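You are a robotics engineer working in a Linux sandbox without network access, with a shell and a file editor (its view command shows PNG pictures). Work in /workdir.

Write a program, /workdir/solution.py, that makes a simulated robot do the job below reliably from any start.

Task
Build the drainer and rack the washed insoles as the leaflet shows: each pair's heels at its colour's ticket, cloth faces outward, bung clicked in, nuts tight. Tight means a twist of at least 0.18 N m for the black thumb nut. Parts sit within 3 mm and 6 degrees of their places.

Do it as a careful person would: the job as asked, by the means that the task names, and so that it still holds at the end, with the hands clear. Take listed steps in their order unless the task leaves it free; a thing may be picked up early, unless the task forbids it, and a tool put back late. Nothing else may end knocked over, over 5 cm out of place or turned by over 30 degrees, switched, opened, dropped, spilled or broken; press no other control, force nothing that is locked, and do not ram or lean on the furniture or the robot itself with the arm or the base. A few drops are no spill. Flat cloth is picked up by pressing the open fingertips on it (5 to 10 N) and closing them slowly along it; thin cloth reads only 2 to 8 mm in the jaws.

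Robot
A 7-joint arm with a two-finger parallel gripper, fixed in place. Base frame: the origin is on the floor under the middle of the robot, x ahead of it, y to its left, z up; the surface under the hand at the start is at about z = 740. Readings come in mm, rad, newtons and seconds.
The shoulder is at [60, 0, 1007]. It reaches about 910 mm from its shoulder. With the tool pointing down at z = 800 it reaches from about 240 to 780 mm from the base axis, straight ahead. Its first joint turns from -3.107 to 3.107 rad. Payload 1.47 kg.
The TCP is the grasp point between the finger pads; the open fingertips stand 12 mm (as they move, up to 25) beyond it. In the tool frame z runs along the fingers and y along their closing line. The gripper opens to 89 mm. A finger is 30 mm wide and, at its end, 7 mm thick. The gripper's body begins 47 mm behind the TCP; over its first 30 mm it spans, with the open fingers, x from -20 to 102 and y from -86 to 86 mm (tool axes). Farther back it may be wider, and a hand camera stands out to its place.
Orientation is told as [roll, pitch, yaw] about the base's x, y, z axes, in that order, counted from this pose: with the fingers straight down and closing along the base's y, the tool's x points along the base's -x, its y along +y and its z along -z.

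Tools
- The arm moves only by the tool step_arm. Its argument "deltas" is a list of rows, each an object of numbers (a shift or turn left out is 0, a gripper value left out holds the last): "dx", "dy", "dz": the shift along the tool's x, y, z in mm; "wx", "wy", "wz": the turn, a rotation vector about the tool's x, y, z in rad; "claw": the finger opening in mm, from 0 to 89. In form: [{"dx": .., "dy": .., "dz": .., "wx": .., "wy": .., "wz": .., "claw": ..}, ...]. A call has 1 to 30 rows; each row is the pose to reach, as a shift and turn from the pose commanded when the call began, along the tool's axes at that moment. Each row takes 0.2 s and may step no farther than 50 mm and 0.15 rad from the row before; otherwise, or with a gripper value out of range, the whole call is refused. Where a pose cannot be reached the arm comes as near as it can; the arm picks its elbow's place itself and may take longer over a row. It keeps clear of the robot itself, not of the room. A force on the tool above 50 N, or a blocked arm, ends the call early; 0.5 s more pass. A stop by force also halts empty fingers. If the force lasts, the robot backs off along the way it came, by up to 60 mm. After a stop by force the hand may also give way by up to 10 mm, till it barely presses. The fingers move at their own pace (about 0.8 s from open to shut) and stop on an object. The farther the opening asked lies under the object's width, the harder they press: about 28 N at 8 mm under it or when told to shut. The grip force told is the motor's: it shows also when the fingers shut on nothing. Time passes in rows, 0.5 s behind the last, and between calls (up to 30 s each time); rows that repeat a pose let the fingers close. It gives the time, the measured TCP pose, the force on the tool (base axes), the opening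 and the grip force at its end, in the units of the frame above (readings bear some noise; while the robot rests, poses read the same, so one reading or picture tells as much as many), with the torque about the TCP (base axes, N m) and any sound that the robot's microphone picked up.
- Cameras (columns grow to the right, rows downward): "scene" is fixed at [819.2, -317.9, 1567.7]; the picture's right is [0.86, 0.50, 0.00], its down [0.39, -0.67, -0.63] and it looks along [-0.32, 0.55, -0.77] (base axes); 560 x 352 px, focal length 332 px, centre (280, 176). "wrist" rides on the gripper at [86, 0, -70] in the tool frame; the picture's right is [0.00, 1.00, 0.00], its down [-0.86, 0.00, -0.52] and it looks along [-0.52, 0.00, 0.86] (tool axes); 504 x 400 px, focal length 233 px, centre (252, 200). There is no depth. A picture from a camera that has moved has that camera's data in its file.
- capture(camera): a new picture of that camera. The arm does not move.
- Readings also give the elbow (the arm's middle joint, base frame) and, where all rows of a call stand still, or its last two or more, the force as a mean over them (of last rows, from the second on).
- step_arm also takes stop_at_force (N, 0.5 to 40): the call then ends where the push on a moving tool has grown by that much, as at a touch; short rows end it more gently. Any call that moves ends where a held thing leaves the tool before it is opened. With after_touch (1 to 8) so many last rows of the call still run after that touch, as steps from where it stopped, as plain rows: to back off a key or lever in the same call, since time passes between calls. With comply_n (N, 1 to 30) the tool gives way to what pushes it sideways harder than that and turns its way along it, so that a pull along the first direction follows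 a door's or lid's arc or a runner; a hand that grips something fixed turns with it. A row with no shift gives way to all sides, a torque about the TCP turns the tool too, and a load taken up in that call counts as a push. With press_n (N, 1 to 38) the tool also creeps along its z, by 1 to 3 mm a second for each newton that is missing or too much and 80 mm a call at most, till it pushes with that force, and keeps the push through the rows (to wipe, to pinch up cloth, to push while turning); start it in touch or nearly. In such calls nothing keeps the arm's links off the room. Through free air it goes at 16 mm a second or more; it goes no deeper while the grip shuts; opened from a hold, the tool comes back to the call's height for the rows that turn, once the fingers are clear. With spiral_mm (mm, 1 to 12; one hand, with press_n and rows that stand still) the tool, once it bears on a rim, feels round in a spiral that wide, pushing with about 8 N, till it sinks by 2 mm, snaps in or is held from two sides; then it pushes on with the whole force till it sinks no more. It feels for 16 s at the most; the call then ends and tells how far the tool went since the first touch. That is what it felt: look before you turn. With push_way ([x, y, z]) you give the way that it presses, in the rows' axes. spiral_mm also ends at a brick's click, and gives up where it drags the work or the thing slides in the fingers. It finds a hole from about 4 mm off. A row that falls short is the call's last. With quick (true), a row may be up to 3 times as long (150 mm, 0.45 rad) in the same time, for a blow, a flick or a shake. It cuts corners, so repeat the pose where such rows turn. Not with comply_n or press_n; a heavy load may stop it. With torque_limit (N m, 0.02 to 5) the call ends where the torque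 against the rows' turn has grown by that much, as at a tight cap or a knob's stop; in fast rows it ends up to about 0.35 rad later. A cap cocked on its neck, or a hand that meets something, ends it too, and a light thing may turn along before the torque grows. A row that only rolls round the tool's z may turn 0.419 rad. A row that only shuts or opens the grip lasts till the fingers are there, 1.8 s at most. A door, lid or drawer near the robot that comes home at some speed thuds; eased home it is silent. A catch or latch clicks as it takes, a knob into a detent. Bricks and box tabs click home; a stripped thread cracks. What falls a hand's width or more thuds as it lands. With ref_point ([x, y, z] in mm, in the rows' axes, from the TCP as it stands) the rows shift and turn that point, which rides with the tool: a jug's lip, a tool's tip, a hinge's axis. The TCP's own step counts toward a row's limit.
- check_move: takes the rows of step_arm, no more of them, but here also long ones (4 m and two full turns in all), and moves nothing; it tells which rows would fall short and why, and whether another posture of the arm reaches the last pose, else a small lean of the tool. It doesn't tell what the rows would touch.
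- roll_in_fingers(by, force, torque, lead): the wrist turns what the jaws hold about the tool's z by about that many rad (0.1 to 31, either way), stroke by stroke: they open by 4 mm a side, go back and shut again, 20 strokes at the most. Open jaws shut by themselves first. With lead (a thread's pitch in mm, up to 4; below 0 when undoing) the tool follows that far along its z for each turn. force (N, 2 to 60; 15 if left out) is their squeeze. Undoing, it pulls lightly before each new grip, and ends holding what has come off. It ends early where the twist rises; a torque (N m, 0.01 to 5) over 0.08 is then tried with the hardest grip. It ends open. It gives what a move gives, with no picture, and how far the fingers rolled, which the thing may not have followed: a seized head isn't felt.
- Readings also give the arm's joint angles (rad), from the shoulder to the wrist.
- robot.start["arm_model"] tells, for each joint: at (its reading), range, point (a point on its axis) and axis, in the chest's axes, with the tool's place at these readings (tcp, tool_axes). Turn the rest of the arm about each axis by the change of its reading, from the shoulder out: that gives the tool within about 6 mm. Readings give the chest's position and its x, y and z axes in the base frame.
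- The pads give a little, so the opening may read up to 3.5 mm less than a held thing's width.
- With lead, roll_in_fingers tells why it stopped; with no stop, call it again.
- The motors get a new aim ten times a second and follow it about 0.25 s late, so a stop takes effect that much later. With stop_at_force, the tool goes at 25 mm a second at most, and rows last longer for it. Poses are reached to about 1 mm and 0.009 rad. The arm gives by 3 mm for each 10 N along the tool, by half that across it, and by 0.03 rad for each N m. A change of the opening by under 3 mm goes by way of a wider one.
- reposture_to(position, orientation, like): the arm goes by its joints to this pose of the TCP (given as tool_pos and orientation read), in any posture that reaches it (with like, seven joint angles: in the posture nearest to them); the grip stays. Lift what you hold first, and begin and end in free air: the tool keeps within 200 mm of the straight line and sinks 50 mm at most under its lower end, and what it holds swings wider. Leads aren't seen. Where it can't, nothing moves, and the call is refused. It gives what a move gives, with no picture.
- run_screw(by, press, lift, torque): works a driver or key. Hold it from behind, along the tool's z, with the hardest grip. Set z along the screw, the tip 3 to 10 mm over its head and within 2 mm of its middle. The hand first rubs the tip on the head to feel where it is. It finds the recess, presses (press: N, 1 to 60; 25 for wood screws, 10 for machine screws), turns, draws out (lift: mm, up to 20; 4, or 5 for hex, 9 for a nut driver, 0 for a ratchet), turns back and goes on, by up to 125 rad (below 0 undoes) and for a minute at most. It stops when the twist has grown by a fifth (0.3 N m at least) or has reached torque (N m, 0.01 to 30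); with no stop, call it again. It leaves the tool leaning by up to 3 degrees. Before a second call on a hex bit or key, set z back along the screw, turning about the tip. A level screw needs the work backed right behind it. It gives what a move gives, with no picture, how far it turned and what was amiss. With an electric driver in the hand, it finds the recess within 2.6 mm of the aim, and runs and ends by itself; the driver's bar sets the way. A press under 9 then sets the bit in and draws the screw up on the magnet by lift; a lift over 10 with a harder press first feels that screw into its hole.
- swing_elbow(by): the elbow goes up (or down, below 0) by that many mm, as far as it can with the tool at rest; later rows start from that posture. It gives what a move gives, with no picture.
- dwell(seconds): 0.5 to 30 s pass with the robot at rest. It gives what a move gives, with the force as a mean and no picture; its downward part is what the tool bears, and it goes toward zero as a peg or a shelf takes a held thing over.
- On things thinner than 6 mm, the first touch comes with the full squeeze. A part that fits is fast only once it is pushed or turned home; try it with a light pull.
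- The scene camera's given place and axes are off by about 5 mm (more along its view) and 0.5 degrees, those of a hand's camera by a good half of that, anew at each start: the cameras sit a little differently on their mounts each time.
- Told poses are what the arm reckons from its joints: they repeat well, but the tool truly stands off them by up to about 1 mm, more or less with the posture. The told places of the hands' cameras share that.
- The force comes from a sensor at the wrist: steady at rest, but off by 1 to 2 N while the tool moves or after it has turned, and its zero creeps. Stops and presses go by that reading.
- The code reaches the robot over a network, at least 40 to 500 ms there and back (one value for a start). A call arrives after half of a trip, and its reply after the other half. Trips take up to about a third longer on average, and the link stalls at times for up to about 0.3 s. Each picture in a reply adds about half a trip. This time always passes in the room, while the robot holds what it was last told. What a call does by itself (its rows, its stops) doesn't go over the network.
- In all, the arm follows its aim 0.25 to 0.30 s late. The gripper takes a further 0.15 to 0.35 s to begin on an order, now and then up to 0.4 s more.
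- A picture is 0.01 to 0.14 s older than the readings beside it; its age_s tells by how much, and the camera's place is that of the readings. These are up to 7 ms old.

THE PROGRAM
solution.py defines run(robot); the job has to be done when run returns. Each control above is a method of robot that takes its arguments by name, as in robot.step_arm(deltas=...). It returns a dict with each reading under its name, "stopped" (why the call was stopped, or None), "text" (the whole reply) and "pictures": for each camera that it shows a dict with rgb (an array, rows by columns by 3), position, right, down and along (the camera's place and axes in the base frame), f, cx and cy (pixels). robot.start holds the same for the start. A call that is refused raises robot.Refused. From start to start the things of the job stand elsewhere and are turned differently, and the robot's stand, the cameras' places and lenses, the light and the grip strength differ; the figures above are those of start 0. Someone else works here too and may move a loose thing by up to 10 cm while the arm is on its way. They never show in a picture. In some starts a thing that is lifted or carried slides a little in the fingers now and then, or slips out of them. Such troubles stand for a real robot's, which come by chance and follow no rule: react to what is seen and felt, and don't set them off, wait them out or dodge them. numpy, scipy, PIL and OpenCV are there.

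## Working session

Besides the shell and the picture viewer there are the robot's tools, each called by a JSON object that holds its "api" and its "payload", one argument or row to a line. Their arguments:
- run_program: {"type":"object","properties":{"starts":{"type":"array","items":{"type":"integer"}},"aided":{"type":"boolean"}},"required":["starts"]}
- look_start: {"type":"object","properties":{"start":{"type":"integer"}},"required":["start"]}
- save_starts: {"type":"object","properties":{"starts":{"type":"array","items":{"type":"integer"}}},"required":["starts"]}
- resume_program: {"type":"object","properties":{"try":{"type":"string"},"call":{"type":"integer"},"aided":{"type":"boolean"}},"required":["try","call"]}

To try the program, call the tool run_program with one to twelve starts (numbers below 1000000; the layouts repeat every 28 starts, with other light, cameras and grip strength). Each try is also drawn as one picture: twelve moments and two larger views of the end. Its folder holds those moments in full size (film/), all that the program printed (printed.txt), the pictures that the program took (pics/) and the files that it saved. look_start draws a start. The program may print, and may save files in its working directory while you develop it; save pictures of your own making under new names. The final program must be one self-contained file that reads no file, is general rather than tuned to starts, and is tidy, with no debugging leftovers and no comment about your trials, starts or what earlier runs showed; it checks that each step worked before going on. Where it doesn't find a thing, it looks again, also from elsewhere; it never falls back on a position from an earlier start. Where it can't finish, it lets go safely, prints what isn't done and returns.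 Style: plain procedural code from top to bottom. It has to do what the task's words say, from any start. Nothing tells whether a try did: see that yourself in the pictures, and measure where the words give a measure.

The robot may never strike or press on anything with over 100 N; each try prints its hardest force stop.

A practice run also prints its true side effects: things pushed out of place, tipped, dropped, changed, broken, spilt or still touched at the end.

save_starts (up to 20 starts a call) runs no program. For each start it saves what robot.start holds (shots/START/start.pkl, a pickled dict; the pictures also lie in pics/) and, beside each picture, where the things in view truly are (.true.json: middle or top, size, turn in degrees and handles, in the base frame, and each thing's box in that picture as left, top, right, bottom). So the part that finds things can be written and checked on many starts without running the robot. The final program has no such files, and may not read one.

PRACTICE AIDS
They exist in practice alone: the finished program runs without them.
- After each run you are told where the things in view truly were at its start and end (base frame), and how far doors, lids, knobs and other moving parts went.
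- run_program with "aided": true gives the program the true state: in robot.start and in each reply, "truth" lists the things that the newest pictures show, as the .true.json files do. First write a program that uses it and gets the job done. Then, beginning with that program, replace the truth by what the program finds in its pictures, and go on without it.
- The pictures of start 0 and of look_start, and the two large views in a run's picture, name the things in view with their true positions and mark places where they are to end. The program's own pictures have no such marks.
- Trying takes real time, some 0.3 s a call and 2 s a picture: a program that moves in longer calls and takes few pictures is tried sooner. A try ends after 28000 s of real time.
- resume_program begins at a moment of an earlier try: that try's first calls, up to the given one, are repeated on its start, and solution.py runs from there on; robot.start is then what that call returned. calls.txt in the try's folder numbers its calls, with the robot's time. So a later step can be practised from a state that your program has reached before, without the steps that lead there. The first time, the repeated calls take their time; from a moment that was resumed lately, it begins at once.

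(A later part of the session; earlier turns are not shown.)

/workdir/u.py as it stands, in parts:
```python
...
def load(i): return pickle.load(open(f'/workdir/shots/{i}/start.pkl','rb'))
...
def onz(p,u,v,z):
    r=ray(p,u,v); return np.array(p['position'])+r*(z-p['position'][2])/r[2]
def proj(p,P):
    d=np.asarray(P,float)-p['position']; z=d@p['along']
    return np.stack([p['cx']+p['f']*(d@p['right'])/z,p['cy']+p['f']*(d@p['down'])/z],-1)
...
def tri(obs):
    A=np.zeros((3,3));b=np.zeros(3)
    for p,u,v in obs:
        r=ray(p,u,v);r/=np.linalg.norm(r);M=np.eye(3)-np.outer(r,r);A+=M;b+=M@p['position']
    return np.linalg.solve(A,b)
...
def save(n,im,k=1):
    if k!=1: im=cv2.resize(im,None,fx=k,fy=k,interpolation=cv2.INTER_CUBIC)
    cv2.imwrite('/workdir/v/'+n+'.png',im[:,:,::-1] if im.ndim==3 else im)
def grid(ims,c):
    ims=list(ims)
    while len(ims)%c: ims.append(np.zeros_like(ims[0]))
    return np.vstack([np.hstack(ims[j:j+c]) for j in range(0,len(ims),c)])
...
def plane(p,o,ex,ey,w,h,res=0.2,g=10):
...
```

```bash
cd /workdir && python -c "
import pickle
from u import *
ims=[];seen=set()
for s in range(12):
    P,T=pickle.load(open(f'runs/009_start{s}/pics.pkl','rb'))
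    ims.append(P[[4,7,10,14,18,3][s%6]]['rgb'])
    for t in T:
        k=(t['name'],tuple(t['size']),tuple(t['foot_top_z']))
        if k not in seen: seen.add(k);print(k,{a:b for a,b in t.items() if a not in('name','size','foot_top_z','centre','yaw','tilt')})
save('a',grid(ims,4))
"
```

```text
('drainer pan', (304.0, 288.0, 169.0), (740.0, 909.0)) {}
('slotted comb', (238.0, 14.0, 48.0), (740.0, 788.0)) {}
('washed grey insole', (6.0, 268.0, 88.0), (748.0, 836.0)) {}
('grey ticket', (24.0, 6.0, 40.0), (744.0, 784.0)) {}
('washed blue insole', (6.0, 258.0, 85.0), (748.0, 833.0)) {}
('blue ticket', (24.0, 6.0, 40.0), (744.0, 784.0)) {}
('washed orange insole', (6.0, 250.0, 82.0), (748.0, 830.0)) {}
('orange ticket', (24.0, 6.0, 40.0), (744.0, 784.0)) {}
('washed purple insole', (6.0, 240.0, 79.0), (748.0, 827.0)) {}
('purple ticket', (24.0, 6.0, 40.0), (744.0, 784.0)) {}
('carrying handle', (304.0, 26.0, 12.0), (740.0, 752.0)) {}
('handle post', (18.0, 18.0, 135.0), (750.0, 885.0)) {}
('drain bung', (22.0, 22.0, 22.0), (740.0, 762.0)) {}
('black thumb nut', (27.0, 27.0, 13.0), (740.0, 753.0)) {}
```

View /workdir/v/a.png

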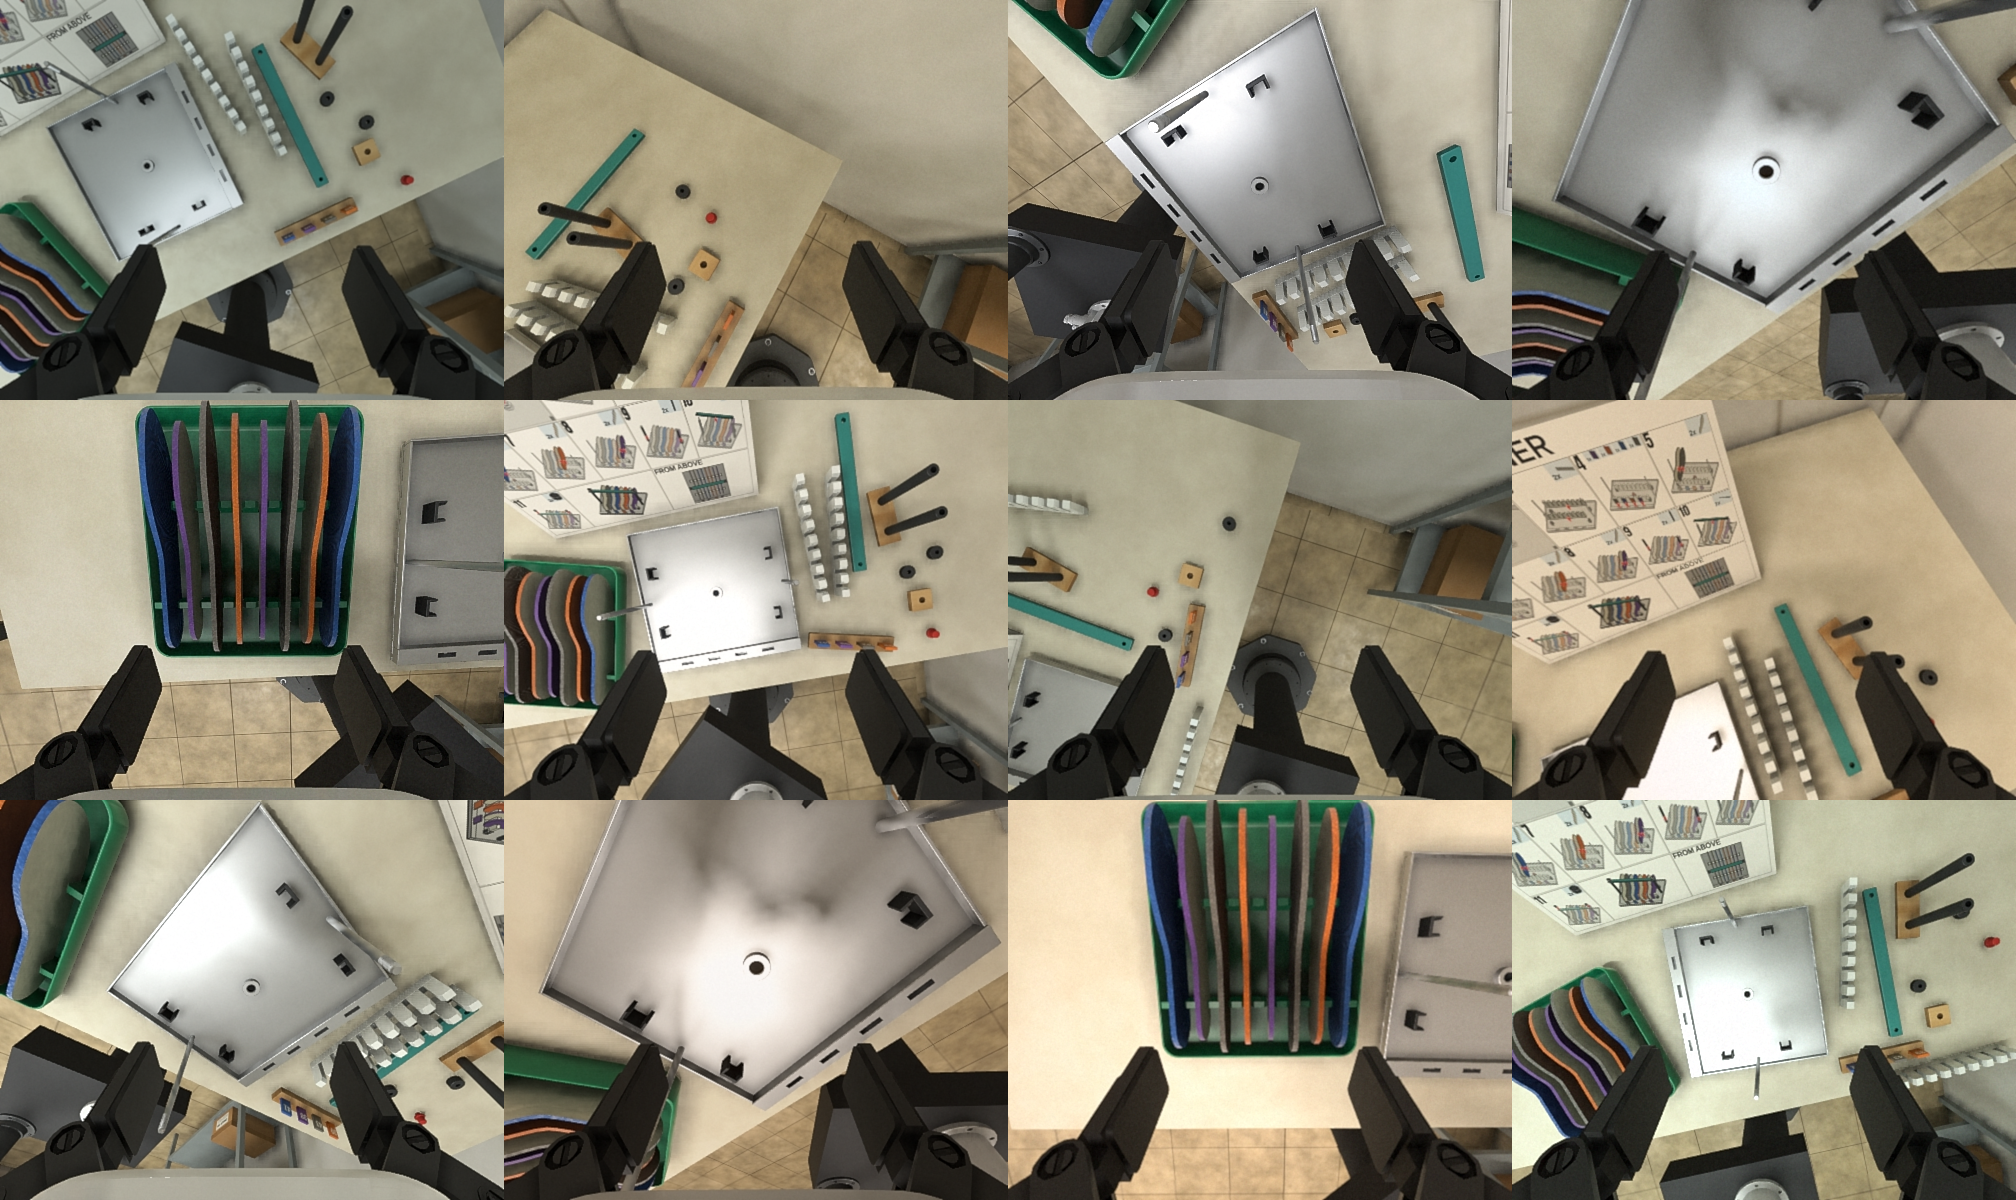

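```bash
cd /workdir && python -c "
import pickle
from u import *
np.set_printoptions(precision=2,suppress=True,linewidth=200)
for s in (0,4,7,10):
    P,T=pickle.load(open(f'runs/009_start{s}/pics.pkl','rb'))
    pan=[t for t in T if 'pan' in t['name']][0];ins=[t for t in T if 'insole' in t['name']];c=np.mean([t['centre'] for t in ins],0);y=np.radians(ins[0]['yaw'])
    o=[]
    for q in (c+200*np.array([-np.cos(y),-np.sin(y),0]),):
      q[2]=740
      for i,p in enumerate(P):
        u,v=proj(p,q).astype(int)
        if 5<u<499 and 5<v<240:
            m=np.median(p['rgb'][v-3:v+4,u-3:u+4].reshape(-1,3),0);o.append((i,int(m[1]),round(np.log(m[0]/m[1]),2),round(np.log(m[2]/m[1]),2)))
    print(s,[tuple(map(float,x)) for x in o])
ims=[]
for s in (4,10):
    P,T=pickle.load(open(f'runs/009_start{s}/pics.pkl','rb'))
    ins=[t for t in T if 'insole' in t['name']];c=np.mean([t['centre'] for t in ins],0);y=np.radians(ins[0]['yaw']);ex=np.array([np.cos(y),np.sin(y),0]);ey=np.array([-ex[1],ex[0],0])
    ims.append(plane(P[18],[c[0],c[1],780],ex,ey,320,340,.5))
save('a',grid(ims,2))
"
```

```text
0 [(1.0, 194.0, -0.03, -0.11), (2.0, 201.0, -0.03, -0.1), (3.0, 200.0, -0.03, -0.11), (8.0, 212.0, -0.03, -0.1), (17.0, 183.0, -0.02, -0.1), (18.0, 201.0, -0.03, -0.1), (19.0, 201.0, -0.03, -0.12)]
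4 [(17.0, 219.0, 0.04, -0.12), (18.0, 197.0, 0.03, -0.14), (19.0, 197.0, 0.03, -0.14)]
7 [(1.0, 200.0, 0.1, -0.21), (17.0, 182.0, 0.1, -0.21), (18.0, 192.0, 0.1, -0.21), (19.0, 177.0, 0.1, -0.22)]
10 [(1.0, 232.0, 0.09, -0.17), (17.0, 236.0, 0.08, -0.17), (18.0, 231.0, 0.09, -0.16), (19.0, 199.0, 0.1, -0.18)]
```

View /workdir/v/a.png

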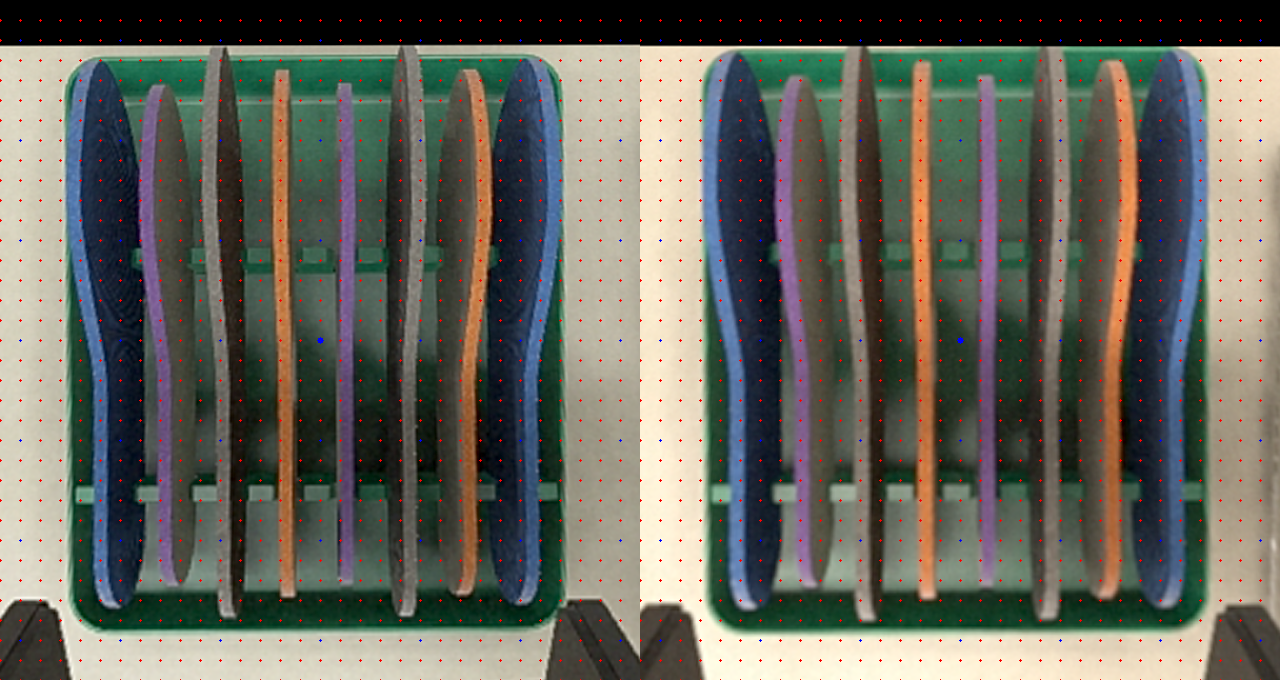

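```bash
cd /workdir && export OMP_NUM_THREADS=1 && cat > lf.py <<'EOF'
import pickle
from u import *
def leaf(s):
    P,T=pickle.load(open(f'runs/009_start{s}/pics.pkl','rb'))
    sf=cv2.SIFT_create();F=[sf.detectAndCompute(cv2.cvtColor(P[i]['rgb'],cv2.COLOR_RGB2GRAY),None) for i in range(9)]
    X=[]
    for i,j in((7,8),(6,7),(3,7),(2,8),(3,8)):
        for m,n in cv2.BFMatcher().knnMatch(F[i][1],F[j][1],k=2):
            if m.distance<.8*n.distance:
                a=np.array(F[i][0][m.queryIdx].pt)+.5;b=np.array(F[j][0][m.trainIdx].pt)+.5
                x=tri([(P[i],*a),(P[j],*b)])
                if np.linalg.norm(proj(P[i],x)-a)<1.5 and 770<x[2]<1010 and 600<np.hypot(x[0]-60,x[1])<1100:X.append(x)
    X=np.array(X);best=(0,)
    for a in np.arange(-.6,1.4,.01):
        d=X[:,0]*np.cos(a)+X[:,1]*np.sin(a)-(X[:,2]-740)*np.tan(np.pi/6);m=np.median(d);n=np.exp(-((d-m)/4)**2)
        if n.sum()>best[0]:best=(n.sum(),a,m,n>.3)
    _,a,m,k=best;ex=np.array([np.sin(a),-np.cos(a),0]);n=np.array([np.cos(a),np.sin(a),0]);ey=n*.5+[0,0,.866]
    o=n*m+ex*np.median(X[k]@ex)+ey*148.5
    return P,o,ex,ey
if __name__=='__main__':
    ims=[]
    for s,i in((7,8),(4,7)):
        P,o,ex,ey=leaf(s);ims.append(plane(P[i],o,ex,ey,500,340,.55,10))
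    save('a',grid(ims,2))
EOF
python lf.py
```

```text
(no output)
```

View /workdir/v/a.png

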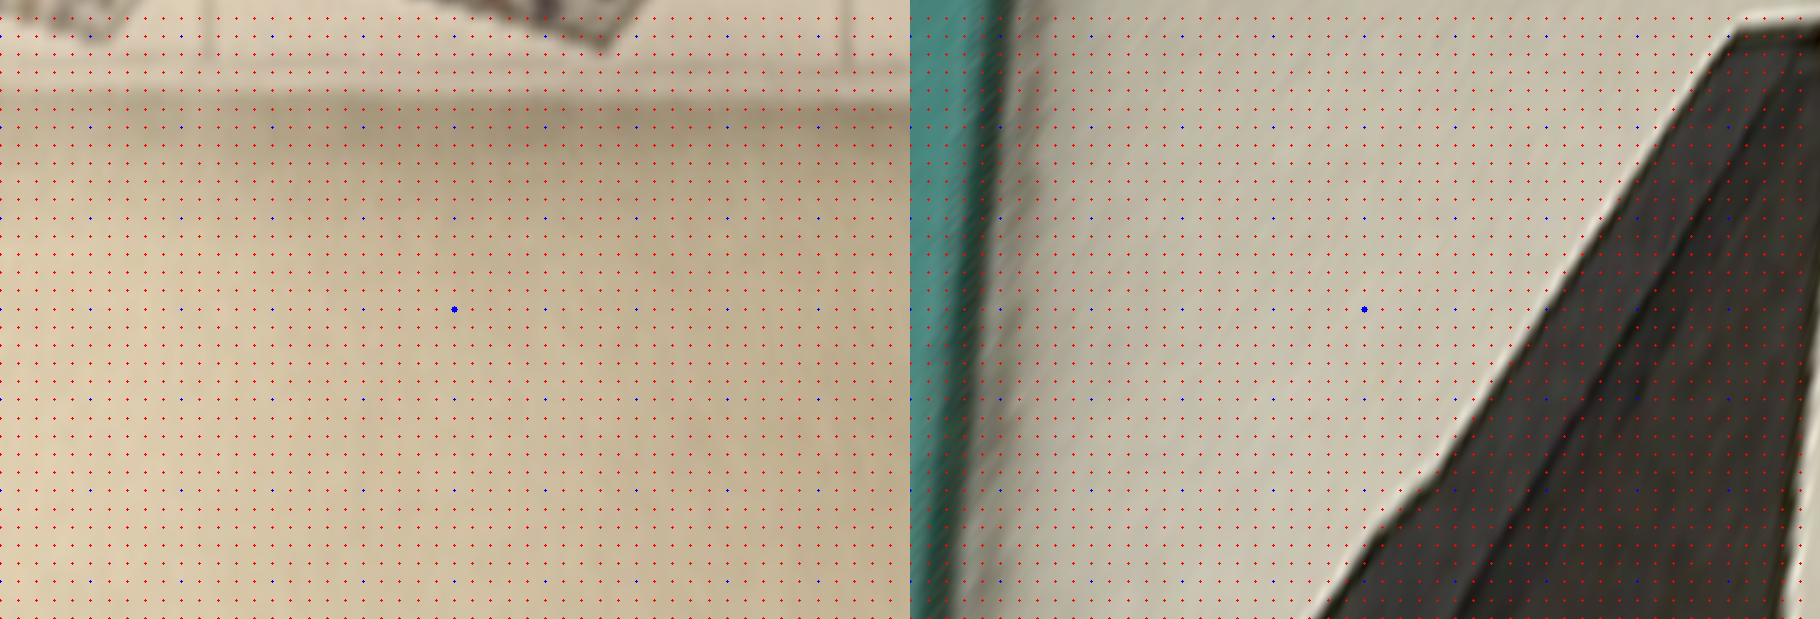

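```bash
cd /workdir && export OMP_NUM_THREADS=1 && python -c "
import pickle
from u import *
P,T=pickle.load(open(f'runs/009_start7/pics.pkl','rb'))
a=onz(P[7],33,262,741);b=onz(P[7],248,178,741);print(a,b,np.linalg.norm(a-b))
ex=(b-a)/np.linalg.norm(b-a);n=np.array([-ex[1],ex[0],0]);ey=n*.5+[0,0,.866];o=(a+b)/2+ey*148.5
A=plane(P[8],o,ex,ey,460,330,.55,10)
P,T=pickle.load(open(f'runs/009_start10/pics.pkl','rb'))
ims=[]
for nm,z in (('ticket',752),('post',750),('bung',753)):
  t=[x for x in T if nm in x['name']];print(t[:1])
  if not t: t=[dict(centre=[599,3,758],yaw=-35)]
  c=np.mean([x['centre'] for x in t],0);y=np.radians(t[0]['yaw']+(90 if nm=='post' else 0));ex=np.array([np.cos(y),np.sin(y),0]);ey=np.array([-ex[1],ex[0],0])
  ims.append(plane(P[4],[c[0],c[1],z],ex,ey,220,80,.4,10))
save('a',np.hstack([A[:600],grid(ims,1)[:600]]))
"
```

```text
[699.72817898 184.93597567 741.        ] [ 708.13222239 -247.58705097  741.        ] 432.60466539140833
[{'name': 'grey ticket', 'centre': [465.0, 53.0, 764.0], 'size': [24.0, 6.0, 40.0], 'yaw': -43.0, 'tilt': 0, 'foot_top_z': [744.0, 784.0]}]
[]
[]
```

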